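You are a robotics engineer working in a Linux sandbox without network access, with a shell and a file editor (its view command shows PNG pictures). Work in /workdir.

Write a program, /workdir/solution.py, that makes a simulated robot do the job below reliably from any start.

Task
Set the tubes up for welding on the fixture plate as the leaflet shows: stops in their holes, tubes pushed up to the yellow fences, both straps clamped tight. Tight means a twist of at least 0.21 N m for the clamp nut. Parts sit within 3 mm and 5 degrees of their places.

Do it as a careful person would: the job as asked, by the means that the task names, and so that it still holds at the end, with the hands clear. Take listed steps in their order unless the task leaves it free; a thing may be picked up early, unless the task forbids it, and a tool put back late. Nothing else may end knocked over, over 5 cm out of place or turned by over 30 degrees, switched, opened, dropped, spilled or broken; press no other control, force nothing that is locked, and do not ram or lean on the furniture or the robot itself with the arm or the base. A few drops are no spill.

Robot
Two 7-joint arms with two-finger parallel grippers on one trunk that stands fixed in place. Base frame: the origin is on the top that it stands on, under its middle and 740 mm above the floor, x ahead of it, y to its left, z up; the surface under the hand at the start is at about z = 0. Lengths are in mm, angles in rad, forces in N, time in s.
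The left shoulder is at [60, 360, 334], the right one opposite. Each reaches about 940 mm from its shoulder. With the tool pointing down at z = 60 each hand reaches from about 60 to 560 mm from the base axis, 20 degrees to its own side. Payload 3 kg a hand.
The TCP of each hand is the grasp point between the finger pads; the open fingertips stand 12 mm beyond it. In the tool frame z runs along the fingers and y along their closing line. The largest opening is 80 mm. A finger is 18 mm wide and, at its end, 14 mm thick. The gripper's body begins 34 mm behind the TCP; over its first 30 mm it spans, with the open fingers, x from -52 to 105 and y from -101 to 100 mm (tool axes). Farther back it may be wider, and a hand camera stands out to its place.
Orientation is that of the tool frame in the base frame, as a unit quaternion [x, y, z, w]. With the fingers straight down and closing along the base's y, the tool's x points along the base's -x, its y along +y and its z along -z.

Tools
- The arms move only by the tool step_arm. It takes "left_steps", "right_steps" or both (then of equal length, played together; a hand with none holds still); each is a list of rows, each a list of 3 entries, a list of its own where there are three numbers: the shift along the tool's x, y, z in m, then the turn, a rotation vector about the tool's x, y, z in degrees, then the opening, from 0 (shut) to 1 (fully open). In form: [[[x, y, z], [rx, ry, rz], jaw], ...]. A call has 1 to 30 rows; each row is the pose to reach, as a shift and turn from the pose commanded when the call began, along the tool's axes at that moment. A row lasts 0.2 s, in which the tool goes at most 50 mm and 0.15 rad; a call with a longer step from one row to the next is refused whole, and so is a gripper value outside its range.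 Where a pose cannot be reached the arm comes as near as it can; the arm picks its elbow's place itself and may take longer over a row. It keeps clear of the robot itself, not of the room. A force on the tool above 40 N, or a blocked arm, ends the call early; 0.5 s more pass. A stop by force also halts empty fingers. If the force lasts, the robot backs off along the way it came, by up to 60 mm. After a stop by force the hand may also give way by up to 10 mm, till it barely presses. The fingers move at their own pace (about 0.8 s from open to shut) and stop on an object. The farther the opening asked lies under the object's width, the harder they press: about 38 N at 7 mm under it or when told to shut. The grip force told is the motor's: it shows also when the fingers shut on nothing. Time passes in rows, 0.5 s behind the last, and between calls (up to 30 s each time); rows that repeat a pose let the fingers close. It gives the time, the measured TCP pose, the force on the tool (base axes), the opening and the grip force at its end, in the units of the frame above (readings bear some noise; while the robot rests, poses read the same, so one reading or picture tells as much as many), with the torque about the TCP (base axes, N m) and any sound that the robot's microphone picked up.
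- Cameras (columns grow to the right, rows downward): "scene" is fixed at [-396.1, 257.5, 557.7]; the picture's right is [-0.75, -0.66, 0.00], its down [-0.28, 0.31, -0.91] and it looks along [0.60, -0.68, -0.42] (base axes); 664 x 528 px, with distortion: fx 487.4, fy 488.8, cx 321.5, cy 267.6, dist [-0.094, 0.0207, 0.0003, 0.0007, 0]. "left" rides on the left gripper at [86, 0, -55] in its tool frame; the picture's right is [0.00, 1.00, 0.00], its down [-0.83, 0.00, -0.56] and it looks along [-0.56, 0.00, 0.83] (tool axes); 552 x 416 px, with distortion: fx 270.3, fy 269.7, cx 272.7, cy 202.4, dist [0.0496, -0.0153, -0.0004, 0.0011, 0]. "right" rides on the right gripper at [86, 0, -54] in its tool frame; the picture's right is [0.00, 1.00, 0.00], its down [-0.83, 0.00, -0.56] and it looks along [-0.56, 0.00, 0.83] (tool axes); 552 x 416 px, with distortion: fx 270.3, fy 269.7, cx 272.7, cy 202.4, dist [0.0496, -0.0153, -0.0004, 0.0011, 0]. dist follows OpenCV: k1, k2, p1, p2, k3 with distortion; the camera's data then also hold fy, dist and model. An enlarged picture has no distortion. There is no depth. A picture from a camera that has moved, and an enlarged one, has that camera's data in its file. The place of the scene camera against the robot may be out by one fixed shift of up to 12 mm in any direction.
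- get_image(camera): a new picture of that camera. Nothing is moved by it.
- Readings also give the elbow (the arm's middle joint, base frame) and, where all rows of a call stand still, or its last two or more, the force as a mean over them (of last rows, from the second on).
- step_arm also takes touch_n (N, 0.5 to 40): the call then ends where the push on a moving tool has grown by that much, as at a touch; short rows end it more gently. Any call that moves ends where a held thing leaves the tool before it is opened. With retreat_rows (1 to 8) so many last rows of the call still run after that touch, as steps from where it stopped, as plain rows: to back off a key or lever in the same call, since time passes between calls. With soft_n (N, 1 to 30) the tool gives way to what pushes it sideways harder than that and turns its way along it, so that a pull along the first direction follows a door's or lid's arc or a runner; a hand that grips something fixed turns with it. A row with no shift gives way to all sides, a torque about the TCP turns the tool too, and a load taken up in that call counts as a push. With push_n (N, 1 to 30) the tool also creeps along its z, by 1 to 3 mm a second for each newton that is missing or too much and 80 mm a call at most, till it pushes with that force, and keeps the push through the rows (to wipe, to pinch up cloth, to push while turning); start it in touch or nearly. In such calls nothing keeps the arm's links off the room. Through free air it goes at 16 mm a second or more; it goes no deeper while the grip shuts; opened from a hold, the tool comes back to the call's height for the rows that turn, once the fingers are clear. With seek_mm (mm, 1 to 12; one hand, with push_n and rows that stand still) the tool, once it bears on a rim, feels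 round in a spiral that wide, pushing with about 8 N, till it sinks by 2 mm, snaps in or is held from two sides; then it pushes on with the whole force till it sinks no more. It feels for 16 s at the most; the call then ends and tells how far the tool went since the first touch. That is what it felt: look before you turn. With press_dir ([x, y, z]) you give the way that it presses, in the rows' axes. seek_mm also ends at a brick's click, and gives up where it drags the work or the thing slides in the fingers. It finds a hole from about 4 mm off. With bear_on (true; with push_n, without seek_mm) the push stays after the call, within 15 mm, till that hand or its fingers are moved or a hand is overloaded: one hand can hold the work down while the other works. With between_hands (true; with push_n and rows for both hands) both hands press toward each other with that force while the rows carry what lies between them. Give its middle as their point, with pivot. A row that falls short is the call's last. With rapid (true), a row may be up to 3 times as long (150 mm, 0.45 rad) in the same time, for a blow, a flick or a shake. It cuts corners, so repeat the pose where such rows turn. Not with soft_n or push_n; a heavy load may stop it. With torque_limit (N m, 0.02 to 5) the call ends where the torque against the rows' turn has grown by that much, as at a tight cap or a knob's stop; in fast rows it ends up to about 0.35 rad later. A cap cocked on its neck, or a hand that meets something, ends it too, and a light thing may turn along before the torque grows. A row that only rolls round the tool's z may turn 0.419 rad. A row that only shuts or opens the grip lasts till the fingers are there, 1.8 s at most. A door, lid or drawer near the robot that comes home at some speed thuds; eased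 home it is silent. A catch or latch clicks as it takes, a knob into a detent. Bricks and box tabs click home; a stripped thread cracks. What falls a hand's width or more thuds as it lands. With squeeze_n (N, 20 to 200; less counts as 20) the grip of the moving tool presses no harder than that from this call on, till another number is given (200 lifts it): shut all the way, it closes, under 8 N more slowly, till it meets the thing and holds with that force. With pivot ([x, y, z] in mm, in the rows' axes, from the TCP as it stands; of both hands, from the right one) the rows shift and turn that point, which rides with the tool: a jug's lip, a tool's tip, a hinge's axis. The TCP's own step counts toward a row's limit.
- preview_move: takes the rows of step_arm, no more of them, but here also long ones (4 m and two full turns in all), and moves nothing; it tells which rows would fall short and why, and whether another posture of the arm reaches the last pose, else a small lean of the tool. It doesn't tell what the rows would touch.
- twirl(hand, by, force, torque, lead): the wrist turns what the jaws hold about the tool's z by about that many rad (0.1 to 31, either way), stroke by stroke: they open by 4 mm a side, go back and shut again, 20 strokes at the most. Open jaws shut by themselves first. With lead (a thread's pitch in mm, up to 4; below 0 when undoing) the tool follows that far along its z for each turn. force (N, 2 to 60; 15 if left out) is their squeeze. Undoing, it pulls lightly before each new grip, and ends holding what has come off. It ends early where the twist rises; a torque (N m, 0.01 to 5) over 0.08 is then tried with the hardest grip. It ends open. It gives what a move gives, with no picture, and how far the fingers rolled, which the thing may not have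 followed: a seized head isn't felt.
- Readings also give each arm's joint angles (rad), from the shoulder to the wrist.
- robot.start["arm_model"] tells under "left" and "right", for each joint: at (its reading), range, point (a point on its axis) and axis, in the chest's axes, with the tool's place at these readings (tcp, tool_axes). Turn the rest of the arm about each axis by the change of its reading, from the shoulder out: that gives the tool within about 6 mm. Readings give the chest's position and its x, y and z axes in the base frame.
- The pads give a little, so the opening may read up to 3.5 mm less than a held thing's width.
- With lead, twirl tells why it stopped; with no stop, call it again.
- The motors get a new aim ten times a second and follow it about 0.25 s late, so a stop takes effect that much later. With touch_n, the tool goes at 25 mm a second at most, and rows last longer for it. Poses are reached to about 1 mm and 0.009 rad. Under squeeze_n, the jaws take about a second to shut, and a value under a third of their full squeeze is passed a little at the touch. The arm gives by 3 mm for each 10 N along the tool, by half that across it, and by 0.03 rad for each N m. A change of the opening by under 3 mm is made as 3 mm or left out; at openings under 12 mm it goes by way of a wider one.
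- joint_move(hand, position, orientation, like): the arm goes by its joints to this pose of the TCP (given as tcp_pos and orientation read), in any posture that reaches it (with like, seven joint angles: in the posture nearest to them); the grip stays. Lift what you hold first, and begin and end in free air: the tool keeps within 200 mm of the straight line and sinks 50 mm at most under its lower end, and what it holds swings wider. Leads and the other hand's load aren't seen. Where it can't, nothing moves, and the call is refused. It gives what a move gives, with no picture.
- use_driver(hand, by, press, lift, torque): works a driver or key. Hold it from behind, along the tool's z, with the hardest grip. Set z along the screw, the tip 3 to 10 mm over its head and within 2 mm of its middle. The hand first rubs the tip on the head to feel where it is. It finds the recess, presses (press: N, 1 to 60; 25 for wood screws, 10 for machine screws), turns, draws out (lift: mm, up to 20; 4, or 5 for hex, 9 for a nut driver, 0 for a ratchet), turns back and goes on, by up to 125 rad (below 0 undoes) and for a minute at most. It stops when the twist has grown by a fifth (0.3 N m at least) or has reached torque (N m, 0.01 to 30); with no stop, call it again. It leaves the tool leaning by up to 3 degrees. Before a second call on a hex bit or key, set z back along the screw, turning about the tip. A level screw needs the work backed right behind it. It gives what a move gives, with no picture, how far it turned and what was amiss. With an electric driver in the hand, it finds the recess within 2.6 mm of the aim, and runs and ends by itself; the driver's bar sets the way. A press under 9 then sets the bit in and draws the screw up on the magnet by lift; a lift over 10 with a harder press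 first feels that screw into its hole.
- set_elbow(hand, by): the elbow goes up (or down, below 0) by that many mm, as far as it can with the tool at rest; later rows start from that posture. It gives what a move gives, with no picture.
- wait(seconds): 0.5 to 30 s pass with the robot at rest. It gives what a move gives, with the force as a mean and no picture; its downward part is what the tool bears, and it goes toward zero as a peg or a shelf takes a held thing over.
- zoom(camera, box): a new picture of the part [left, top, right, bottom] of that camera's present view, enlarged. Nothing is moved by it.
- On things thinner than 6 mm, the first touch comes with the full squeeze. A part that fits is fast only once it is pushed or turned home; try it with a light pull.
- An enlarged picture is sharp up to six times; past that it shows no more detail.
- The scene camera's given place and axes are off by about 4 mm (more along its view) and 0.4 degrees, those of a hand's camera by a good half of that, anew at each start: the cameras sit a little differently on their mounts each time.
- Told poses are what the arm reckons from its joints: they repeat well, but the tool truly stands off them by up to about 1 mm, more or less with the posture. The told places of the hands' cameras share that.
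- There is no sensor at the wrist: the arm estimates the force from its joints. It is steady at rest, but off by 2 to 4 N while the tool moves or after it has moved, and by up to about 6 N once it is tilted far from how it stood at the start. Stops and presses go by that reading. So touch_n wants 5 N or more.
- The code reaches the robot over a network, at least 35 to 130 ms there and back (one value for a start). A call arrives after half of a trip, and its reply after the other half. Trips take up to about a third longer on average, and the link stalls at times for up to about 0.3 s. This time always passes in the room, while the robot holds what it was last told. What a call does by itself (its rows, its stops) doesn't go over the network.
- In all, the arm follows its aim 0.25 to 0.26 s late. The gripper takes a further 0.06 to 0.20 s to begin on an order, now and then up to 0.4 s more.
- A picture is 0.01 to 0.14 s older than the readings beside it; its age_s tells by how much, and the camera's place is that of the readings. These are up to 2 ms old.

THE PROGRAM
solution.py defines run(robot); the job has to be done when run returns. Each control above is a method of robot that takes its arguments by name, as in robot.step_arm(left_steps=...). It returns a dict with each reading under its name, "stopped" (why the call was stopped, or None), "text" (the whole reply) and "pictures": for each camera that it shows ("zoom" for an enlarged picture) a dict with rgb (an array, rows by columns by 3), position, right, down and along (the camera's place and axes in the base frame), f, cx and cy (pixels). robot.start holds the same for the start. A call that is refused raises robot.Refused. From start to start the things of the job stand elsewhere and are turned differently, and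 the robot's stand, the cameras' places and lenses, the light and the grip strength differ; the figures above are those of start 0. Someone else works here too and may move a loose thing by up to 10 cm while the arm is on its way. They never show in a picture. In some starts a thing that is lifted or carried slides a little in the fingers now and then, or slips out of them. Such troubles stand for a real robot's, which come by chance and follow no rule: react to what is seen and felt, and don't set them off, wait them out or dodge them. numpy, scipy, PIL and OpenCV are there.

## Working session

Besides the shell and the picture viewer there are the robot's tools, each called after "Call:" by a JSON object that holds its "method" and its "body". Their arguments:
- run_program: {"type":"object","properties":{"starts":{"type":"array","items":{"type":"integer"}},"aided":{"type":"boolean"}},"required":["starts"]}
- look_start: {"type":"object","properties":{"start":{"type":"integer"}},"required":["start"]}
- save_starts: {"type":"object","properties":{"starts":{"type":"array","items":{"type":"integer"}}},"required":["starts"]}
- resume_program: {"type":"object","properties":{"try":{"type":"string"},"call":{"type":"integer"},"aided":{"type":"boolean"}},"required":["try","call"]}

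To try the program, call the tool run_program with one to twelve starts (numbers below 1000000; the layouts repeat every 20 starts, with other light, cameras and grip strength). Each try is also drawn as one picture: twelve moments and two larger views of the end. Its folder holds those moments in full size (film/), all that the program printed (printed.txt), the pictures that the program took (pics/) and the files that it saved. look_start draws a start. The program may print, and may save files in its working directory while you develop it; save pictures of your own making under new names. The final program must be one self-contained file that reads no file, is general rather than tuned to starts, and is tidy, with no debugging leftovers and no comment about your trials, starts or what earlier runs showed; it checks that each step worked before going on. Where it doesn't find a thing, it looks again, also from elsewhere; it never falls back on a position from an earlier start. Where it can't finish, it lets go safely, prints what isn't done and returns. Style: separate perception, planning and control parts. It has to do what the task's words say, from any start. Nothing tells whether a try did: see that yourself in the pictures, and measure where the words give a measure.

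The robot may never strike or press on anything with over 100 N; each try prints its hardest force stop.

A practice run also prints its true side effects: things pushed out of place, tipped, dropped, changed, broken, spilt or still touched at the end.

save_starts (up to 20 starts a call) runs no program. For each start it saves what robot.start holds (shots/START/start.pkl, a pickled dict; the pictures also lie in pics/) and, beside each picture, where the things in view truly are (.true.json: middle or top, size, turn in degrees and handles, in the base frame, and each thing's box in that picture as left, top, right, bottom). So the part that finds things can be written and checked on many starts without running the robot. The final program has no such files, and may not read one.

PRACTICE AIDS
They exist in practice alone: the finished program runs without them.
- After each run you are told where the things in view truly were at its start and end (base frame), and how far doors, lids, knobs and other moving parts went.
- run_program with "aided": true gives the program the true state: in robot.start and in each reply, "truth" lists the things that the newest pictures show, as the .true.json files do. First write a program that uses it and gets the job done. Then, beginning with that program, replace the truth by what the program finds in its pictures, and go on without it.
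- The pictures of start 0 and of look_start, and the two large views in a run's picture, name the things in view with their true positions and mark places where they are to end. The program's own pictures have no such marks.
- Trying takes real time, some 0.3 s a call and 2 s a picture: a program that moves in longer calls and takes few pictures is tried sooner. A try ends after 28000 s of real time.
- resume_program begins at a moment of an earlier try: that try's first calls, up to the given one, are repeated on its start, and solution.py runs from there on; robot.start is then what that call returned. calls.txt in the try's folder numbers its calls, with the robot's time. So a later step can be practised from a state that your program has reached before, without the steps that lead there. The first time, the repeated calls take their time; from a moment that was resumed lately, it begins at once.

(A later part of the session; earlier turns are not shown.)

```bash
cd /workdir; cat src/00_head.py src/10_geometry.py src/20_things.py
```

```text
"""Sets an end panel up for tack welding on the fixture plate, as the leaflet shows.

Parts: geometry, perception, planning, control and the job itself.
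Lengths are in mm, angles in rad and forces in N unless a name says otherwise.
"""
import itertools
import re
from dataclasses import dataclass, field, replace
from functools import lru_cache

import cv2
import numpy as np
from scipy.optimize import least_squares
from scipy.sparse.csgraph import dijkstra
from scipy.spatial.transform import Rotation


# ======================================================================================
# Geometry
# ======================================================================================

UP = np.array([0.0, 0.0, 1.0])


class Trouble(Exception):
    """A step did not work out; the caller may try it another way."""


class Misfit(Trouble):
    """A plan does not fit, though all things are where they are known to be."""


def first(results):
    """The first result that is something, or None."""
    return next(filter(None, results), None)


def unit(v):
    v = np.asarray(v, float)
    return v / np.linalg.norm(v, axis=-1, keepdims=True)


def turn_about(axis, angle):
    """Rotation matrices about coordinate axis 0, 1 or 2; angle may be an array."""
    angle = np.asarray(angle, float)
    i, j = (axis + 1) % 3, (axis + 2) % 3
    m = np.zeros(angle.shape + (3, 3))
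    m[..., axis, axis] = 1.0
    m[..., i, i] = m[..., j, j] = np.cos(angle)
    m[..., j, i] = np.sin(angle)
    m[..., i, j] = -m[..., j, i]
    return m


def rot_y(angle):
    return turn_about(1, angle)


def rot_z(angle):
    return turn_about(2, angle)


def wrap(angle, period=2 * np.pi):
    return (angle + period / 2) % period - period / 2


class Pose:
    """A rigid placement: rotation matrix R and position p."""

    def __init__(self, p=(0.0, 0.0, 0.0), R=None):
        self.p = np.array(p, float)
        self.R = np.eye(3) if R is None else np.array(R, float)

    def __matmul__(self, other):
        return Pose(self.p + self.R @ other.p, self.R @ other.R)

    def __call__(self, points):
        return np.asarray(points, float) @ self.R.T + self.p

    def inverse(self):
        return Pose(-self.R.T @ self.p, self.R.T)

    def shifted(self, shift):
        return Pose(self.p + shift, self.R)

    def nudged(self, twist):
        """Moved by a shift and a rotation vector, both along its own axes."""
        return self @ Pose(twist[:3], Rotation.from_rotvec(twist[3:]).as_matrix())

    def twist_to(self, other):
        step = self.inverse() @ other
        return np.r_[step.p, Rotation.from_matrix(step.R).as_rotvec()]

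    @property
    def yaw(self):
        return float(np.arctan2(self.R[1, 0], self.R[0, 0]))


def tool_axes(yaw, pitch=0.0):
    """Fingers down. The hand camera faces along yaw; a positive pitch lifts its side."""
    return rot_z(yaw) @ np.diag([-1.0, 1.0, -1.0]) @ rot_y(pitch)


def corner_distance(a, b):
    """From the signed distances to two faces that meet at a right angle."""
    return np.sqrt(np.maximum(a, 0) ** 2 + np.maximum(b, 0) ** 2) + np.minimum(np.maximum(a, b), 0)


@dataclass(eq=False)
class Solid:
    """A box whose upright edges are rounded; fully rounded, it is a cylinder."""
    pose: Pose
    half: tuple
    rounding: float = 0.0

    def distance(self, points):
        d = np.abs((points - self.pose.p) @ self.pose.R) - self.half
        flat = corner_distance(d[..., 0] + self.rounding, d[..., 1] + self.rounding)
        return corner_distance(flat - self.rounding, d[..., 2])

    def bounds(self):
        reach = np.abs(self.pose.R) @ self.half
        return self.pose.p - reach, self.pose.p + reach


def block(x, y, z, frame=None):
    """The solid between the given limits along the axes of a frame."""
    limits = np.array([x, y, z], float)
    return Solid((frame or Pose()) @ Pose(limits.mean(1)), tuple(np.ptp(limits, axis=1) / 2))


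def post(x, y, radius, z, frame=None):
    centre = Pose((x, y, (z[0] + z[1]) / 2))
    return Solid((frame or Pose()) @ centre, (radius, radius, (z[1] - z[0]) / 2), radius)


def box_surface(x, y, z, spacing):
    """Points on the faces of a box."""
    lines = [np.linspace(a, b, int(np.ceil(abs(b - a) / spacing)) + 1) for a, b in (x, y, z)]
    points = np.stack(np.meshgrid(*lines, indexing="ij"), -1).reshape(-1, 3)
    on_face = (points == points.min(0)) | (points == points.max(0))
    return points[on_face.any(1)]


def beads(start, end, radius, count):
    """A row of balls as rows of x, y, z, radius."""
    return np.c_[np.linspace(start, end, count), np.full(count, radius)]


def as_balls(points, radius=0.0):
    return np.c_[points, np.full(len(points), radius)]



# ======================================================================================
# The things of the job, and the set-up that the leaflet shows
# ======================================================================================

@dataclass(frozen=True)
class Kind:
    """A sort of part. Its frame is in the middle of its body, x along a bar, z up."""
    name: str
    size: tuple
    colour: str
    count: int
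    is_round: bool = False
    bore: float = 0.0

    @property
    def width(self):
        return self.size[1]

    @property
    def half(self):
        return np.array(self.size) / 2

    @property
    def turns(self):
        """Turns about its z that leave it looking the same."""
        return [Pose(R=r) for r in rot_z(np.arange(0, 6.28, np.pi / (12 if self.is_round else 1)))]


STOP = Kind("stop", (24, 24, 23), "blue", 6, is_round=True)
LONG_TUBE = Kind("long tube", (275, 25, 25), "steel", 2)
SHORT_TUBE = Kind("short tube", (124, 25, 25), "steel", 3)
STRAP = Kind("strap", (170, 22, 12), "red", 2, bore=9.5)
NUT = Kind("nut", (30, 30, 12), "brass", 2, is_round=True, bore=8.6)
KINDS = (STOP, LONG_TUBE, SHORT_TUBE, STRAP, NUT)
PIN_RADIUS, PIN_LENGTH = 7.7, 11.5
STOP_PROFILES = ([(11.7, -11.5), (11.7, 8.5), (10, 11.5)], [(7.3, -23), (7.3, -11.5)])
NUT_PROFILE = [(14.8, -2), (14.8, 5.3), (14.2, 6)]       # of its knurled disc, above a hub

# The plate's frame is on its top, in the hole next to the corner of the fences.
PLATE_HEIGHT = 20.0
HOLE_PITCH = 50.0
FENCE = 38.0
STUDS = [(-50.0, 0.0), (-50.0, -150.0)]
STUD_HEIGHT = 48.0
HOLES = np.array([(x, y, 0.0) for x in -HOLE_PITCH * np.arange(4)
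                  for y in -HOLE_PITCH * np.arange(6) if (x, y) not in STUDS])
ACROSS = rot_z(np.pi / 2)
STOP_SEATS = [Pose((x, y, 11.5)) for x, y in
              ((-150, 0), (-150, -200), (-50, -50), (-50, -100), (-50, -200), (-50, -250))]
FAR_TUBE_SEAT = Pose((25.5, -99.5, 12.5), ACROSS)
NEAR_TUBE_SEAT = Pose((-123.5, -99.5, 12.5), ACROSS)
SHORT_TUBE_SEATS = [Pose((-49, y, 12.5)) for y in (25.5, -75, -225)]
STRAP_SEATS = [Pose((x, y, 31)) for x, y in STUDS]
NUT_SEATS = [Pose((x, y, 43)) for x, y in STUDS]
SEATS = {STOP: STOP_SEATS, LONG_TUBE: [FAR_TUBE_SEAT, NEAR_TUBE_SEAT],
         SHORT_TUBE: SHORT_TUBE_SEATS, STRAP: STRAP_SEATS, NUT: NUT_SEATS}

LEAFLET_WIDTH, LEAFLET_LENGTH, LEAFLET_DEPTH, LEAFLET_LEAN = 420.0, 306.0, 193.0, np.radians(30)
BLOCK_HALF, BLOCK_HEIGHT = (48.0, 75.0), 18.0


@dataclass(eq=False)
class Part:
    kind: Kind
    pose: Pose
    seat: Pose = None        # its place on the fixture, once it is there
    done: set = field(default_factory=set)       # the steps that it has been through there

    def __str__(self):
        return f"the {self.kind.name} at ({self.pose.p[0]:.0f}, {self.pose.p[1]:.0f})"

    @property
    def is_upright(self):
        return self.pose.R[2, 2] > 0.9

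    @property
    def solids(self):
        half = self.kind.half
        body = Solid(self.pose, tuple(half), half[0] if self.kind.is_round else 0.0)
        if self.kind is not STOP:
            return [body]
        return [body, post(0, 0, PIN_RADIUS, (-half[2] - PIN_LENGTH, -half[2]), self.pose)]

    @property
    def balls(self):
        """Its shape as balls, for checks against solids."""
        x, y, z = self.kind.half
        if self.kind.is_round:
            local = beads((0, 0, 0), (0, 0, -z if self.kind is STOP else 0), x + 1, 2)
        else:
            local = as_balls(box_surface((-x, x), (-y, y), (-z, z), 13))
        return np.c_[self.pose(local[:, :3]), local[:, 3]]


def span(kind, grip):
    """A part's size between the jaws; a stop may be held end on."""
    return kind.size[2] + PIN_LENGTH if abs(grip.R[2, 1]) > 0.7 else kind.width


def resting_height(kind):
    """Of a part's middle above what it stands on."""
    return kind.half[2] + (PIN_LENGTH if kind is STOP else 0)


def lying_axes(heading):
    """A stop on its side, its top end toward the heading."""
    return rot_z(heading) @ rot_y(np.pi / 2)


def fixture_solids(plate):
    outer = FENCE + 20
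    return ([block((-178, 60), (-278, 60), (-PLATE_HEIGHT, 0), plate),
             block((FENCE, outer), (-260, outer), (0, 20), plate),
             block((-159, outer), (FENCE, outer), (0, 20), plate)]
            + [post(x, y, 4, (0, STUD_HEIGHT), plate) for x, y in STUDS]
            + [post(x, y, 6, (20, 21.5), plate) for x, y in
               ((48, 48), (48, -100), (48, -250), (-50, 48), (-150, 48))])


def leaflet_solids(foot, width=LEAFLET_WIDTH):
    """The leaning sheet and its stand; foot is the middle of its lower edge, x into it."""
    across = (-width / 2, width / 2)
    return [block((0, 130), across, (0, LEAFLET_LENGTH), foot @ Pose(R=rot_y(LEAFLET_LEAN))),
            block((0, LEAFLET_DEPTH), across, (0, 4), foot)]


def block_solid(middle):
    return block((-BLOCK_HALF[0], BLOCK_HALF[0]), (-BLOCK_HALF[1], BLOCK_HALF[1]),
                 (0, BLOCK_HEIGHT), middle)


ROBOT_BASES = [s for y in (-360, 360) for s in (
    post(60, y, 76, (0, 330)), block((-100, 65), (y - 98, y + 98), (0, 140)))] + [
    post(0, 0, 30, (0, 1500)), post(0, 0, 56, (0, 75)), block((-130, 80), (-40, 40), (70, 110))]
TABLE = block((-2000, 2000), (-2000, 2000), (-100, 0))


@dataclass
class Scene:
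    """What is known of the bench."""
    plate: Pose = None
    furniture: list = field(default_factory=list)
    clutter: list = field(default_factory=list)
    parts: list = field(default_factory=list)
    bench: tuple = None      # least and greatest x and y of the bench top
    bare: np.ndarray = None  # points of it round which nothing lies

    @property
    def floor(self):
        """The level of the bench top, as the hand camera has it."""
        return self.plate.p[2] - PLATE_HEIGHT

    def solids(self, without=None):
        return ([TABLE] + self.furniture + self.clutter
                + [s for part in self.parts if part is not without for s in part.solids])

    def loose(self, kind=None):
        return [part for part in self.parts if kind in (None, part.kind) and part.seat is None]

    @property
    def is_complete(self):
        return all(sum(part.kind is kind for part in self.parts) == kind.count for kind in KINDS)

    def without(self, parts):
        return replace(self, parts=[part for part in self.parts if part not in parts])

    def seated(self, seat):
        return first(part for part in self.parts if part.seat is seat)

    def off_seat(self, part, seat):
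        """How far a part lies from a seat along and across it, and by how much it is turned."""
        place = self.plate @ seat
        along, across, _ = np.abs(place.inverse()(part.pose.p))
        return along, across, 0.0 if part.kind.is_round else abs(wrap(part.pose.yaw - place.yaw, np.pi))
```

```bash
cd /workdir; cat src/30_views.py
```

```text
# ======================================================================================
# Perception: pictures and the outlines in them
# ======================================================================================

TUBE_CORNER = 0.6        # by which the rounding takes a tube's bright top in
SOFT_OUTLINE = 0.7       # over which the sheen on a stop blurs its outline
GLARE = 0.8              # the contrast at which brightness tells an edge better than colour
FINGER_HULLS = [box_surface((-11, 11), (-1.5, 16), (-8, 14), 30),
                np.vstack([box_surface((-11, 11), (4, 16), (-6, 10), 30),
                           box_surface((-13, 13), (8, 30), (-36, -20), 30)])]


def log_chroma(rgb):
    level = np.log(rgb + 4.0)
    return np.stack([level[..., 0] - level[..., 1], level[..., 2] - level[..., 1]], -1)


def wood_chroma(picture):
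    """The bench's colour under the present light, against which other colours are told."""
    chroma = log_chroma(cv2.GaussianBlur(picture["rgb"].astype(np.float32), (0, 0), 1.5))
    chroma = chroma.reshape(-1, 2)
    warmth = chroma[:, 0] - chroma[:, 1]
    middle = np.median(chroma[warmth > np.percentile(warmth, 70)], 0)
    for _ in range(5):
        middle = np.median(chroma[np.linalg.norm(chroma - middle, axis=1) < 0.12], 0)
    return middle


def ramp(value, low, high):
    return np.clip((value - low) / (high - low), 0, 1).astype(np.float32)


class View:
    """A picture of the hand camera, with the camera's pose and maps of its colours."""

    def __init__(self, picture, tool, opening, wood, mount):
        axes = np.c_[picture["right"], picture["down"], picture["along"]]
        self.told = Pose(picture["position"], Rotation.from_matrix(axes).as_matrix())
        self.tool, self.camera = tool, self.told.nudged(mount)
        self.focal = np.array([picture["f"], picture.get("fy", picture["f"])])
        self.centre = np.array([picture["cx"], picture["cy"]])
        self.distortion = np.array(picture.get("dist", np.zeros(5)), float)
        self.rgb = cv2.GaussianBlur(picture["rgb"].astype(np.float32), (0, 0), 0.8)
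        self.light = cv2.GaussianBlur((picture["rgb"] / np.float32(255)) ** 2.2, (0, 0), 0.8)
        self.chroma = (log_chroma(self.rgb) - wood).astype(np.float32)
        red, blue = np.moveaxis(self.chroma, -1, 0)
        self.colours = {
            "blue": ramp(blue - red, 0.68, 0.95),
            "red": ramp(red, 0.3, 0.5),
            "brass": ramp(-blue, 0.14, 0.28) * ramp(-abs(red), -0.35, -0.25),
            "steel": ramp(blue - red, 0.2, 0.34) * ramp(red - blue, -0.9, -0.7),
            "wood": ramp(-abs(blue + 0.03), -0.2, -0.13) * ramp(-abs(red), -0.16, -0.09)}
        self.open = self.beside_fingers(opening)

    def beside_fingers(self, opening):
        mask = np.zeros(self.rgb.shape[:2], np.uint8)
        mask[2:-2, 2:-2] = 1
        for hull, side in itertools.product(FINGER_HULLS, (1, -1)):
            corners = self.project(self.tool((hull + (0, opening / 2, 0)) * (1, side, 1)))
            cv2.fillConvexPoly(mask, cv2.convexHull(corners.round().astype(np.int32)), 0)
        return mask.astype(np.float32)

    @property
    def eye(self):
        return self.camera.p

    def project(self, points):
        local = (points - self.eye) @ self.camera.R
        xy = local[..., :2] / np.maximum(local[..., 2:], 0.05 * np.abs(local).sum(-1)[..., None])
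        x, y = np.moveaxis(np.clip(xy, -1.3, 1.3), -1, 0)
        k1, k2, p1, p2, _ = self.distortion
        r2 = x * x + y * y
        bend = np.stack([2 * p1 * x * y + p2 * (r2 + 2 * x * x),
                         2 * p2 * x * y + p1 * (r2 + 2 * y * y)], -1)
        return (xy * (1 + k1 * r2 + k2 * r2 * r2)[..., None] + bend) * self.focal + self.centre

    def rays(self, pixels):
        """Directions through the pixels, in the camera's own axes."""
        xy = ((np.asarray(pixels, float) - self.centre) / self.focal).reshape(-1, 1, 2)
        xy = cv2.undistortPoints(xy, np.eye(3), self.distortion).reshape(-1, 2)
        return np.c_[xy, np.ones(len(xy))]

    def sample(self, points, *images):
        """The images' values at a two-dimensional array of points; zero outside the picture."""
        pixels = self.project(points).astype(np.float32)
        return [cv2.remap(image, pixels, None, cv2.INTER_LINEAR) for image in images]

    def pixel_size(self, points):
        return np.linalg.norm(points - self.eye, axis=-1) / self.focal[0]

    def sees(self, points, solids):
        """Which points are in the picture, with neither fingers nor solids before them."""
        seen = self.sample(points[None], self.open)[0][0] > 0.99
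        back = self.eye - points[seen]
        seen[seen] = free_run(points[seen], unit(back), solids) > np.linalg.norm(back, axis=1)
        return seen

    def clear_of(self, solids, floor=0.0):
        """The mask of the picture where it looks past fingers and solids down to a level."""
        rows, columns = self.open.shape
        pixels = np.stack(np.meshgrid(np.arange(1.5, columns, 4), np.arange(1.5, rows, 4)), -1)
        ways = unit(self.rays(pixels.reshape(-1, 2))) @ self.camera.R.T
        run = np.minimum(free_run(self.eye[None], ways, solids), 5000)
        clear = (self.eye[2] + run * ways[:, 2] < floor + 0.5).reshape(pixels.shape[:2])
        clear = cv2.resize(clear.astype(np.float32), (columns, rows))
        return cv2.erode((clear > 0.9) * self.open, np.ones((3, 3)))


def on_level(camera, rays, z):
    """Where the rays of a camera meet the level z."""
    rays = rays @ camera.R.T
    return camera.p + rays * ((z - camera.p[2]) / rays[:, 2:])


def free_run(starts, directions, solids):
    """How far each ray runs before it meets one of the solids."""
    run = np.full(len(directions), np.inf)
    for solid in solids:
        half = np.array(solid.half)
        start, way = (starts - solid.pose.p) @ solid.pose.R, directions @ solid.pose.R + 1e-9
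        a, b = (-half - start) / way, (half - start) / way
        enter, leave = np.maximum(np.minimum(a, b).max(1), 0.5), np.maximum(a, b).min(1)
        if solid.rounding:
            flat = (way[:, :2] ** 2).sum(1)
            nearest = np.clip(-(start[:, :2] * way[:, :2]).sum(1) / flat, enter, leave)
            miss = np.linalg.norm(start[:, :2] + nearest[:, None] * way[:, :2], axis=1)
            leave = np.where(miss < half[0], leave, -1)
        run = np.where(enter < leave, np.minimum(run, enter), run)
    return run


@dataclass
class Edges:
    """Points on edges, with the direction across each edge as the eye sees it."""
    points: np.ndarray
    across: np.ndarray       # away from the thing
    outer: np.ndarray        # whether the background lies beyond the edge

    def __getitem__(self, chosen):
        return Edges(self.points[chosen], self.across[chosen], self.outer[chosen])

    @staticmethod
    def joined(pieces):
        return Edges(*(np.concatenate([getattr(piece, name) for piece in pieces])
                       for name in ("points", "across", "outer")))


def edge_piece(frame, eye, points, along, away, outer):
    """Edge points given in a frame, from the direction along the edge and one away from it."""
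    across = unit(np.cross(along, points - frame.inverse()(eye)))
    across = across * np.sign((across * away).sum(-1, keepdims=True) + 1e-9)
    return Edges(frame(points), across @ frame.R.T, np.broadcast_to(outer, len(points)))


def circle(count):
    angles = np.arange(count) * 2 * np.pi / count
    return np.c_[np.cos(angles), np.sin(angles), np.zeros(count)]


def turned_edges(frame, eye, profile):
    """The outline of a convex turned shape and the rim of its top; profile lists (r, z) upward."""
    local, radial, pieces = frame.inverse()(eye), circle(28), []
    slopes = [(0, -1)] + [(b[1] - a[1], a[0] - b[0]) for a, b in zip(profile, profile[1:])] + [(0, 1)]
    normals = [unit(r * radial + z * UP) for r, z in slopes]
    for k, (radius, z) in enumerate(profile):
        points = radius * radial + z * UP
        below, above = (((local - points) * n).sum(1) > 0 for n in normals[k:k + 2])
        outer = below != above
        away = np.where(outer[:, None], normals[k] + normals[k + 1], radial)
        piece = edge_piece(frame, eye, points, np.cross(UP, radial), away, outer)
        pieces.append(piece[outer | (above & (k == len(profile) - 1))])
    (radius, low), (_, high) = profile[:2]
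    if np.hypot(*local[:2]) > radius:
        spread = np.arccos(radius / np.hypot(*local[:2]))
        for angle in np.arctan2(local[1], local[0]) + np.array([spread, -spread]):
            away = rot_z(angle)[:, 0]
            line = radius * away + np.outer(np.arange(low + 1.5, high - 1, 3), UP)
            pieces.append(edge_piece(frame, eye, line, UP, away, True))
    return Edges.joined(pieces)


def bar_edges(solid, eye):
    """The outline of a box."""
    half, local, axes, pieces = np.array(solid.half), solid.pose.inverse()(eye), np.eye(3), []
    for k, a, b in itertools.product(range(3), (1, -1), (1, -1)):
        i, j = (k + 1) % 3, (k + 2) % 3
        if (a * local[i] > half[i]) != (b * local[j] > half[j]):
            away = a * axes[i] + b * axes[j]
            spots = np.linspace(-1, 1, (int(half[0] / 3), 7, 3)[k]) * (half[k] - 2)
            pieces.append(edge_piece(solid.pose, eye, away * half + np.outer(spots, axes[k]),
                                     axes[k], away, True))
    return Edges.joined(pieces)


def top_edges(solid, eye):
    """The edges of a tube's top; its sides mirror the bench and cannot be told from it."""
    (length, width, height), (x, y, _), pieces = solid.half, np.eye(3), []
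    for side in (1, -1):
        line = np.outer(np.linspace(4 - length, length - 4, int(length / 3)), x)
        corner = (0, side * (width - TUBE_CORNER), height - TUBE_CORNER)
        pieces.append(edge_piece(solid.pose, eye, line + corner, x, side * y, True))
        line = np.outer(np.linspace(4 - width, width - 4, 7), y)
        pieces.append(edge_piece(solid.pose, eye, line + (side * length, 0, height), y, side * x,
                                 side * solid.pose.inverse()(eye)[0] < length))
    return Edges.joined(pieces)


def bore_edges(frame, eye, radius, count=16):
    """The rim of a hole round the frame's origin."""
    radial = circle(count)
    return edge_piece(frame, eye, radius * radial, np.cross(UP, radial), -radial, False)


def part_edges(part, eye):
    kind, solids = part.kind, part.solids
    if kind is STOP:
        pieces = []
        for profile, other in zip(STOP_PROFILES, solids[::-1]):
            piece = turned_edges(part.pose, eye, profile)
            beyond = piece.points + 1.5 * piece.across
            way = unit(eye - beyond)
            hidden = np.isfinite(free_run(beyond - 60 * way, way, [other]))
            pieces.append(piece[~hidden | (~piece.outer & (other is solids[1]))])
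    elif kind is NUT:
        pieces = [turned_edges(part.pose, eye, NUT_PROFILE)]
    else:
        pieces = [(bar_edges if kind is STRAP else top_edges)(solids[0], eye)]
    if kind.bore:
        pieces.append(bore_edges(part.pose @ Pose(kind.half[2] * UP), eye, kind.bore / 2))
    return Edges.joined(pieces)


def find_edges(view, edges, colour, reach):
    """How far across from each expected edge the picture has one, and whether it has one."""
    pixel = np.maximum(view.pixel_size(edges.points), SOFT_OUTLINE * (colour == "blue"))
    count = int(np.clip(2 * reach / np.median(pixel), 5, 60))
    steps = np.arange(-count - 4, count + 5) / 2
    line = edges.points[:, None] + (pixel[:, None] * steps)[..., None] * edges.across[:, None]
    light, chroma, inside, free = view.sample(line, view.light, view.chroma,
                                              view.colours[colour or "steel"], view.open)
    slope = np.linalg.norm(light[:, 5:-3] - light[:, 3:-5], axis=-1)
    contrast = slope / (light[:, 4:-4].mean(-1) + 0.02)
    fitting = in_view = (free[:, :-8] > 0.99) & (free[:, 8:] > 0.99)
    if colour:
        ends = 1 - (0.6 if colour == "steel" else 0.9) * inside[:, 8:] * edges.outer[:, None]
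        fitting = fitting * inside[:, :-8] * ends
    if colour not in (None, "steel"):
        change = np.linalg.norm(chroma[:, 5:-3] - chroma[:, 3:-5], axis=-1)
        glaring = (contrast * inside[:, :-8]).max(1) > np.maximum(GLARE, 6 * change.max(1))
        fitting[glaring] = (in_view * inside[:, :-8])[glaring]
        by_colour = edges.outer & ~glaring
        slope[by_colour], contrast[by_colour] = change[by_colour], 2 * change[by_colour]
    peak = np.zeros(slope.shape, bool)
    peak[:, 1:-1] = (slope[:, 1:-1] >= slope[:, :-2]) & (slope[:, 1:-1] >= slope[:, 2:])
    strength = np.minimum(contrast, 0.7) * fitting * peak
    best = (strength * np.exp(-(steps[4:-4] * 2 / count) ** 2)).argmax(1).clip(1, 2 * count - 1)
    rows = np.arange(len(best))
    before, at, after = (slope[rows, best + d] for d in (-1, 0, 1))
    between_samples = np.clip((before - after) / (2 * (before - 2 * at + after) - 1e-9), -0.5, 0.5)
    return (best - count + between_samples) / 2 * pixel, strength[rows, best] > 0.055


@dataclass
class Fit:
    part: Part
    match: float             # the share of the outline in view that the pictures bear out
    seen: float              # the share of the outline that is in view, in the best picture
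    ends: float = 1.0        # as match, for the edges that fix a bar along its length


def fit_part(part, views, solids, freedom, reach, axes=None):
    """Moves a part till its outline matches the views.

    freedom holds standard deviations for shifts and turns along the axes given.
    """
    axes, freedom = np.eye(3) if axes is None else axes, np.array(freedom, float)
    pose, moved = part.pose, np.zeros(6)
    solids = [s for s in solids if s.distance(pose.p) < 350]
    for share in (1, 1, 0.6, 0.35, 0.2, 0):
        rows, gaps, found, sizes, outer, seen = [], [], [], [], [], 0.0
        for view in views:
            edges = part_edges(Part(part.kind, pose), view.eye)
            pixel = view.pixel_size(edges.points)[:, None]
            visible = view.sees(edges.points + 2 * pixel * edges.across + 0.5 * UP, solids)
            visible &= view.sees(edges.points - 2 * pixel * edges.across, [])
            seen = max(seen, visible[edges.outer].mean())
            if visible.sum() >= 4:
                edges = edges[visible]
                gap, is_there = find_edges(view, edges, part.kind.colour, reach * share)
                rows.append(np.c_[edges.across @ axes,
                                  np.cross(edges.points - pose.p, edges.across) @ axes])
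                gaps, found = gaps + [gap], found + [is_there]
                sizes, outer = sizes + [pixel[visible, 0]], outer + [edges.outer]
        if not rows:
            return Fit(part, 0.0, seen)
        rows, gaps, found, sizes, outer = map(np.concatenate, (rows, gaps, found, sizes, outer))
        noise, step = 0.25 + 0.6 * sizes, np.zeros(6)
        for width in (noise + reach * share, noise + 0.4 * reach * share, noise + 0.2 * reach * share):
            weight = found / noise ** 2 / (1 + ((gaps - rows @ step) / width) ** 2) ** 2 / 4
            stiffness = rows.T @ (weight[:, None] * rows) + np.diag(1 / freedom ** 2)
            step = np.linalg.solve(stiffness, rows.T @ (weight * gaps) - moved / freedom ** 2)
        moved += step
        pose = Pose(pose.p + axes @ step[:3],
                    Rotation.from_rotvec(axes @ step[3:]).as_matrix() @ pose.R)
    close = found & (np.abs(gaps - rows @ step) < np.maximum(2.2 * noise, 1.1))
    lengthwise = close[np.abs(rows[:, :3] @ axes.T @ pose.R[:, 0]) > 0.3]
    return Fit(Part(part.kind, pose, part.seat), close[outer].mean() if outer.any() else 0.0, seen,
               lengthwise.mean() if len(lengthwise) > 3 and not part.kind.is_round else 1.0)
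```

```bash
cd /workdir; cat src/35_survey.py
```

```text
# ======================================================================================
# Perception: the plate, the bench and the parts on it
# ======================================================================================

HOLE_RADIUS = 8.0
BLOCK_HOLES = np.array([(x, y, 0.0) for x in (-25, 25) for y in (-50, 0, 50)])
CELL = 2.0
MAP_X, MAP_Y = np.arange(-100, 900, CELL), np.arange(-1200, 400, CELL)
TALLEST = 280.0          # that a thing on the bench is taken to be
WORK_WIDTH = 500.0       # of the job's share of the bench, left of the plate
WALL_GAP = 4.0           # behind the bench's edge
ON_A_LEVEL = (20, 20, 1e-3, 1e-4, 1e-4, 0.3)


def dark_spots(view):
    """Where the picture has holes, at the level of the plate."""
    grey = view.rgb.mean(2)
    dark = (grey < 0.6 * cv2.medianBlur(grey.astype(np.uint8), 31)) & (view.open > 0)
    _, _, stats, centres = cv2.connectedComponentsWithStats(dark.astype(np.uint8))
    places = on_level(view.camera, view.rays(centres), PLATE_HEIGHT)
    width, height, area = (stats[:, 2:] * view.pixel_size(places)[:, None] ** np.array([1, 1, 2])).T
    return places[(area > 80) & (area < 480) & (np.maximum(width, height) < 30)]


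def match_holes(spots, pattern, least):
    """The pose at which most holes of a pattern lie on spots, or None."""
    best, most = None, least - 1
    apart = np.linalg.norm(spots[:, None] - spots[None], axis=-1)
    for i, j in zip(*np.nonzero(np.abs(apart - HOLE_PITCH) < 4)):
        turn = rot_z(np.arctan2(*(spots[j] - spots[i])[1::-1]))
        turned = pattern @ turn.T
        holes = spots[i] - turned[:, None] + turned[None]
        gaps = np.linalg.norm(holes[:, :, None] - spots, axis=-1)
        counts = (gaps.min(2) < 8).sum(1)
        if counts.max() > most:
            most, gaps = counts.max(), gaps[counts.argmax()]
            near = gaps.min(1) < 8
            best = rigid_fit(pattern[near], spots[gaps.argmin(1)[near]])
    return best


def rigid_fit(model, measured):
    """The level pose that brings model points closest to measured ones."""
    a, b = model - model.mean(0), measured - measured.mean(0)
    turn = rot_z(np.arctan2(np.cross(a, b)[:, 2].sum(), (a * b)[:, :2].sum()))
    return Pose(measured.mean(0) - turn @ model.mean(0), turn)


def find_plate(views):
    for view in views:
        plate = match_holes(dark_spots(view), HOLES, 19)
        if plate is not None:
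            return plate
    return None


def find_block(views, plate):
    for view in views:
        spots = dark_spots(view)
        middle = match_holes(spots[fixture_solids(plate)[0].distance(spots) > 15], BLOCK_HOLES, 6)
        if middle is not None:
            return block_solid(Pose(middle.p * (1, 1, 0), middle.R))
    return None


def measure_holes(view, plate, solids, reach, least=22):
    """The holes that show at least so many of 24 points of their rim.

    Returns their places on the plate and in the room.
    """
    known, measured = [], []
    for hole in HOLES:
        frame = plate @ Pose(hole)
        visible = view.sees(frame(circle(24) * (HOLE_RADIUS + 2) + UP), solids)
        if visible.sum() < least:
            continue
        for search in (reach, reach / 2, 1.0):
            edges = bore_edges(frame, view.eye, HOLE_RADIUS, 24)
            gaps, found = find_edges(view, edges, None, search)
            found &= visible
            rows = np.c_[edges.across[:, :2], (edges.across * unit(edges.points - frame.p)).sum(1)]
            answer = np.linalg.lstsq(rows[found], gaps[found], rcond=None)[0]
            frame = frame.shifted((*answer[:2], 0))
        scatter = (rows @ answer - gaps)[found] / view.pixel_size(frame.p)
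        if found.sum() >= least and abs(answer[2]) < 1.0 and scatter.std() < 0.45:
            known.append(hole)
            measured.append(frame.p)
    return np.reshape(known, (-1, 3)), np.reshape(measured, (-1, 3))


def calibrate(views, plate):
    """Fits the camera's mount and the plate's pose to the holes seen from several sides."""

    def placed(x):
        return plate.shifted(x[6:9]) @ Pose(R=rot_z(x[9]))

    def errors(x):
        out = [x[:3] / 2.5, x[3:6] / 0.005, x[8:9] / 0.5]
        for view, known, rays in sights:
            gaps = on_level(view.told.nudged(x[:6]), rays, placed(x).p[2]) - placed(x)(known)
            gaps = gaps[:, :2] / (0.15 + view.eye[2] / 1500)
            out += [gaps.mean(0), (gaps - gaps.mean(0)).ravel()]
        return np.concatenate(out)

    x = np.zeros(10)
    for reach in (5.0, 5.0, 3.0):
        sights = []
        for view in views:
            known, measured = measure_holes(view, placed(x), fixture_solids(placed(x)), reach)
            if len(known) >= 4:
                sights.append((view, known, view.rays(view.project(measured))))
        if len(sights) < 3:
            raise Trouble("the plate's holes are not seen clearly")
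        x = least_squares(errors, x, x_scale=[1, 1, 1, .005, .005, .005, 1, 1, 1, .005]).x
        for view in views:
            view.camera = view.told.nudged(x[:6])
    return x[:6], placed(x)


def map_points(z):
    return np.stack(np.broadcast_arrays(MAP_X[:, None], MAP_Y[None], float(z)), -1)


def disc(diameter):
    return cv2.getStructuringElement(cv2.MORPH_ELLIPSE, (int(diameter) | 1,) * 2)


def bare_wood(view):
    """Where the picture shows wood, without the specks that the leaflet's prints give."""
    return cv2.morphologyEx(view.colours["wood"], cv2.MORPH_OPEN, disc(7)) * view.open


def wood_map(views):
    """Where any view shows the bench top, and where any view reaches."""
    points = map_points(0)
    return np.max([view.sample(points, bare_wood(view), view.open) for view in views], 0) > 0.5


def off_the_plate(view, plate):
    """Where the picture has steel that is brighter than the plate."""
    grey = view.rgb.mean(2)
    level, free = view.sample(plate(HOLES + (0, 25, 0))[None], grey, view.open)
    level = np.percentile(level[free > 0.99], 40) if (free > 0.99).any() else 255.0
    return view.colours["steel"] * ramp(grey / (level + 1), 1.2, 1.5)


def colour_map(views, masks, layers, z):
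    """How far the views agree that the level z has a colour; one half where none tells."""
    points, total, weight = map_points(z), 0.5e-4, 1e-4
    for view, mask, layer in zip(views, masks, layers):
        value, free = view.sample(points, layer, mask)
        share = free * (0.1 + unit(view.eye - points)[..., 2] ** 4)
        total, weight = total + share * value, weight + share
    return (total / weight).astype(np.float32)


def footprint(solids, z, margin):
    """The map of where the solids come within the margin at the level z."""
    points, covered = map_points(z), np.zeros((len(MAP_X), len(MAP_Y)), bool)
    for solid in solids:
        low, high = solid.bounds()
        near = np.ix_((MAP_X > low[0] - margin) & (MAP_X < high[0] + margin),
                      (MAP_Y > low[1] - margin) & (MAP_Y < high[1] + margin))
        covered[near] |= solid.distance(points[near]) < margin
    return covered


def blobs(mask, thinnest):
    """The patches of a map that are at least that thick, each as its points."""
    count, labels = cv2.connectedComponents(
        cv2.morphologyEx(mask.astype(np.uint8), cv2.MORPH_OPEN, disc(thinnest / CELL)))
    points = map_points(0)
    return [points[labels == k] for k in range(1, count)]


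def find_bench(views):
    """The limits in x and y of the bench top that has been seen."""
    top = np.vstack([b for b in blobs(wood_map(views)[0], 14) if len(b) > 2500])
    limits = np.array([np.sort(top[:, k])[[60, -60]] for k in (0, 1)])
    for axis, side, outward in ((0, 1, 1), (1, 0, -1)):
        line = np.zeros((200, 3))
        line[:, axis], line[:, 1 - axis] = limits[axis, side], np.linspace(*limits[1 - axis], 200)
        limits[axis, side] += outward * wood_edge(views, line, outward * np.eye(3)[axis])
    return limits


def wood_edge(views, line, outward):
    """How far outward of a line the wood ends; nothing where no view shows its end."""
    steps, ends = np.arange(-12, 12, 0.5) + 0.25, []
    for view in views:
        wood, free = view.sample(line[:, None] + steps[:, None] * outward,
                                 view.colours["wood"], view.open)
        clean = (free.min(1) > 0.99) & (wood[:, :8].min(1) > 0.9) & (wood[:, -8:].max(1) < 0.1)
        clean &= unit(view.eye - line)[:, 2] > 0.8
        ends += list(wood[clean].sum(1) / 2 - 12)
    return np.median(ends) if len(ends) > 10 else -WALL_GAP


def wall_solids(bench):
    back, right = bench[0][1] + WALL_GAP, bench[1][0] - WALL_GAP
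    return [block((-2000, 2000), (right - 500, right), (0, 2000)),
            block((back, back + 500), (-2000, 2000), (0, 2000))]


def on_bench(bench, margin):
    (near, back), (right, left) = bench
    return np.outer((MAP_X > near + margin) & (MAP_X < back - margin),
                    (MAP_Y > right + margin) & (MAP_Y < left - margin))


def find_leaflets(views, bench, known):
    """Leaflets hide wide patches of the bench, with a straight front edge of bright paper."""
    wood, reached = wood_map(views)
    hidden = reached & ~wood & on_bench(bench, 6) & ~footprint(known, 5, 8)
    solids = []
    for patch in blobs(hidden, 70):
        ys = np.unique(patch[:, 1])
        front = np.array([patch[patch[:, 1] == y, 0].min() for y in ys]) - CELL / 2
        straight = np.abs(front - np.median(front)) < 25
        for tolerance in (8, 3, 3):
            if straight.sum() >= 25:
                line = np.polyfit(ys[straight], front[straight], 1)
                straight = np.abs(np.polyval(line, ys) - front) < tolerance
        if straight.sum() >= 25:
            foot = Pose((line[1], 0, 0), rot_z(-np.arctan(line[0])))
            local = foot.inverse()(patch)
            across = local[local[:, 0] < 50, 1]
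            foot, width = foot @ Pose((0, (across.min() + across.max()) / 2, 0)), np.ptp(across) + 4
            if looks_like_paper(views, foot, width):
                solids += leaflet_solids(foot, width)
    return solids


def looks_like_paper(views, foot, width):
    sheet = foot @ Pose(R=rot_y(LEAFLET_LEAN))
    points = sheet(box_surface((0, 0), (-width / 2, width / 2), (5, 100), 8))[None]
    bright = []
    for view in views:
        rgb, neutral, free = view.sample(points, view.rgb, view.colours["steel"], view.open)
        level = np.median(view.rgb[view.colours["wood"] > 0.9])
        bright += list(((rgb.mean(-1) > level) & (neutral > 0.5))[free > 0.99])
    return len(bright) > 0 and np.mean(bright) > 0.3


def find_clutter(views, bench, known):
    """Boxes round whatever else stands on the bench, as high as its outlines allow."""
    solids, woods = [], [bare_wood(view) for view in views]

    def filled(points):
        strange, wood = np.moveaxis([view.sample(points, layer, wood) for view, layer, wood
                                     in zip(views, unexplained, woods)], 1, 0) > 0.5
        return (strange.sum(0) >= 2) & ~wood.any(0)

    for z in (10, 40, 115):
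        unexplained = [(1 - v.colours["wood"]) * v.clear_of(known + solids) for v in views]
        free = on_bench(bench, 6) & ~footprint(known, 3, 10)
        for patch in blobs(filled(map_points(z)) & free, 16):
            centre, size, degrees = cv2.minAreaRect(patch[:, :2].astype(np.float32))
            top = z + 4
            while top < TALLEST and filled(patch[None, ::3][:, :30000] + top * UP).mean() > 0.8:
                top += 4
            solids.append(Solid(Pose((*centre, top / 2), rot_z(np.radians(degrees))),
                                (size[0] / 2 + 5, size[1] / 2 + 5, top / 2)))
    return solids


def rounded(values, radius):
    kernel = disc(2 * radius / CELL).astype(np.float32)
    return cv2.filter2D(values, -1, kernel / kernel.sum())


def likeness(values, kind):
    """For each cell, how well a part of the kind would explain the map there, and its yaw."""
    length, width = kind.size[:2]
    if kind.is_round:
        inside, around = rounded(values, width / 2 - 2), rounded(values, width / 2 + 10)
        return 1.2 * inside - 0.5 * around, np.zeros(values.shape)
    best, yaws = np.zeros(values.shape, np.float32), np.zeros(values.shape)
    reach = int(length / 2 + 16) // int(CELL)
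    grid = CELL * np.stack(np.mgrid[-reach:reach + 1, -reach:reach + 1], -1)
    for yaw in np.arange(0, np.pi, 12 / length):
        along, across = np.moveaxis(np.abs(grid @ rot_z(yaw)[:2, :2]) - kind.half[:2], -1, 0)
        zones = [(along < -2) & (across < -2), (along < 0) & (abs(across - 6) < 3),
                 (across < -2) & (abs(along - 7) < 4)]
        kernel = sum(weight * zone / zone.sum() for weight, zone in zip((1, -0.5, -0.5), zones))
        score = cv2.filter2D(values, -1, kernel.astype(np.float32))
        yaws[score > best], best = yaw, np.maximum(score, best)
    return best, yaws


def guesses(values, kind, floor):
    """Poses at which the map suggests a part, the likeliest first."""
    score, yaws = likeness(values, kind)
    peaks = np.argwhere((score > 0.6) & (score >= cv2.dilate(score, disc(9))))
    return [Pose((MAP_X[i], MAP_Y[j], floor + resting_height(kind)), rot_z(yaws[i, j]))
            for i, j in sorted(peaks, key=lambda cell: -score[tuple(cell)])[:40]]


def overlap(a, b):
    """Whether two parts would take up the same room."""
    return any(solid.distance(other.pose(np.outer(np.linspace(-0.8, 0.8, 25), (x, 0, 0)))).min()
               < 0.3 * z for one, other in ((a, b), (b, a)) for solid in one.solids
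               for x, _, z in [other.kind.half])


def best_views(part, views, solids):
    """The three views that show most of a part, from as high above as may be."""
    points = part.balls[::7, :3] + (part.kind.half[2] + 15) * UP
    return sorted(views, key=lambda view: -unit(view.eye - part.pose.p)[2]
                  - 2 * view.sees(points, solids).mean())[:3]


def settle(part, views, solids, reach=6.0):
    """Fits a part that rests on a level; a loose stop may stand or lie."""
    near = best_views(part, views, solids)
    fits = [fit_part(part, near, solids, ON_A_LEVEL, reach)]
    if part.kind is STOP and part.seat is None and fits[0].match < 0.85:
        floor = part.pose.p[2] - (resting_height(STOP) if part.is_upright else STOP.half[0])
        x, y, _ = fits[0].part.pose.p
        poses = [Pose((x, y, floor + resting_height(STOP)))] + [
            Pose((x, y, floor + STOP.half[0]), lying_axes(heading))
            for heading in np.arange(8) * np.pi / 4]
        fits += [fit_part(Part(STOP, pose), near, solids, ON_A_LEVEL, 8.0) for pose in poses]
    return max(fits, key=lambda fit: fit.match + 0.08 * fit.part.is_upright)


def suggested_parts(views, scene, fixed, found):
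    """Parts that the colours suggest on the bench and on the plate, beside those found."""
    plate_top = footprint(fixture_solids(scene.plate)[:1], 10, 0.1)
    for on_plate in (False, True):
        floor = scene.floor + on_plate * PLATE_HEIGHT
        masks = [view.clear_of(fixed, floor) for view in views]
        for kind in KINDS:
            layers = [off_the_plate(view, scene.plate) if on_plate and kind.colour == "steel"
                      else view.colours[kind.colour] for view in views]
            values = colour_map(views, masks, layers, floor + (20 if kind is STOP else kind.size[2] - 1))
            values *= on_bench(scene.bench, -2) & (MAP_Y < scene.plate.p[1] + WORK_WIDTH)
            if not on_plate or kind.is_round:
                values *= plate_top == on_plate
            values *= ~footprint(fixed + [s for p in found for s in p.solids], floor + 8, 1)
            for pose in guesses(values, kind, floor):
                if not on_plate or fixture_solids(scene.plate)[0].distance(pose.p) < 25:
                    yield Part(kind, pose)


def find_parts(views, scene):
    """The loose parts that the views show, at their last known places or elsewhere."""
    found, seated = [], [part for part in scene.parts if part.seat is not None]
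    fixed = scene.furniture + ROBOT_BASES + [s for part in seated for s in part.solids]
    for part in itertools.chain(scene.loose(), suggested_parts(views, scene, fixed, found)):
        if not any(overlap(part, other) for other in found + seated):
            fit = settle(part, views, fixed + [s for other in found for s in other.solids])
            if fit.match > 0.65 and fit.seen > (0.15 if part in scene.parts else 0.4):
                found.append(fit.part)
    return found


def plate_shift(view, scene):
    """By how much the plate's holes lie off their known places, as this posture has it."""
    known, measured = measure_holes(view, scene.plate, scene.solids(), 2.5, 15)
    return np.median(measured - scene.plate(known), 0) if len(known) else np.zeros(3)


def fit_held(part, views):
    """Fits a part between the jaws: it can slide along the pads and turn about their line.

    One picture tells its distance poorly, so unless it has clearly slid, the part is taken
    to sit as it was gripped, or a little lower.
    """
    closing = views[0].tool.R[:, 1]
    across = unit(np.cross(closing, UP))
    axes = np.c_[across, closing, np.cross(across, closing)]
    firm, slid = (fit_part(part, views, [], freedom, 6.0, axes) for freedom in
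                  ((0.6, 0.5, 1.2, 0.008, 0.01, 0.008), (4, 0.5, 4, 0.008, 0.1, 0.008)))
    gap = firm.part.pose.twist_to(slid.part.pose)
    has_slid = np.linalg.norm(gap[:3]) > 4 or np.linalg.norm(gap[3:]) > 0.04
    return slid if has_slid or slid.match > firm.match + 0.2 else firm


def find_bare_bench(views, scene):
    """Points on a grid round which the bench top, or a loose part that lay on it, was seen."""
    lain_on = footprint([s for part in scene.loose() for s in part.solids], 8, 10)
    top = (wood_map(views)[0] | lain_on) & (MAP_Y < scene.plate.p[1] + WORK_WIDTH - 150)
    top = cv2.erode(top.astype(np.uint8), disc(60 / CELL)) > 0
    return map_points(0)[::12, ::12][top[::12, ::12]]
```

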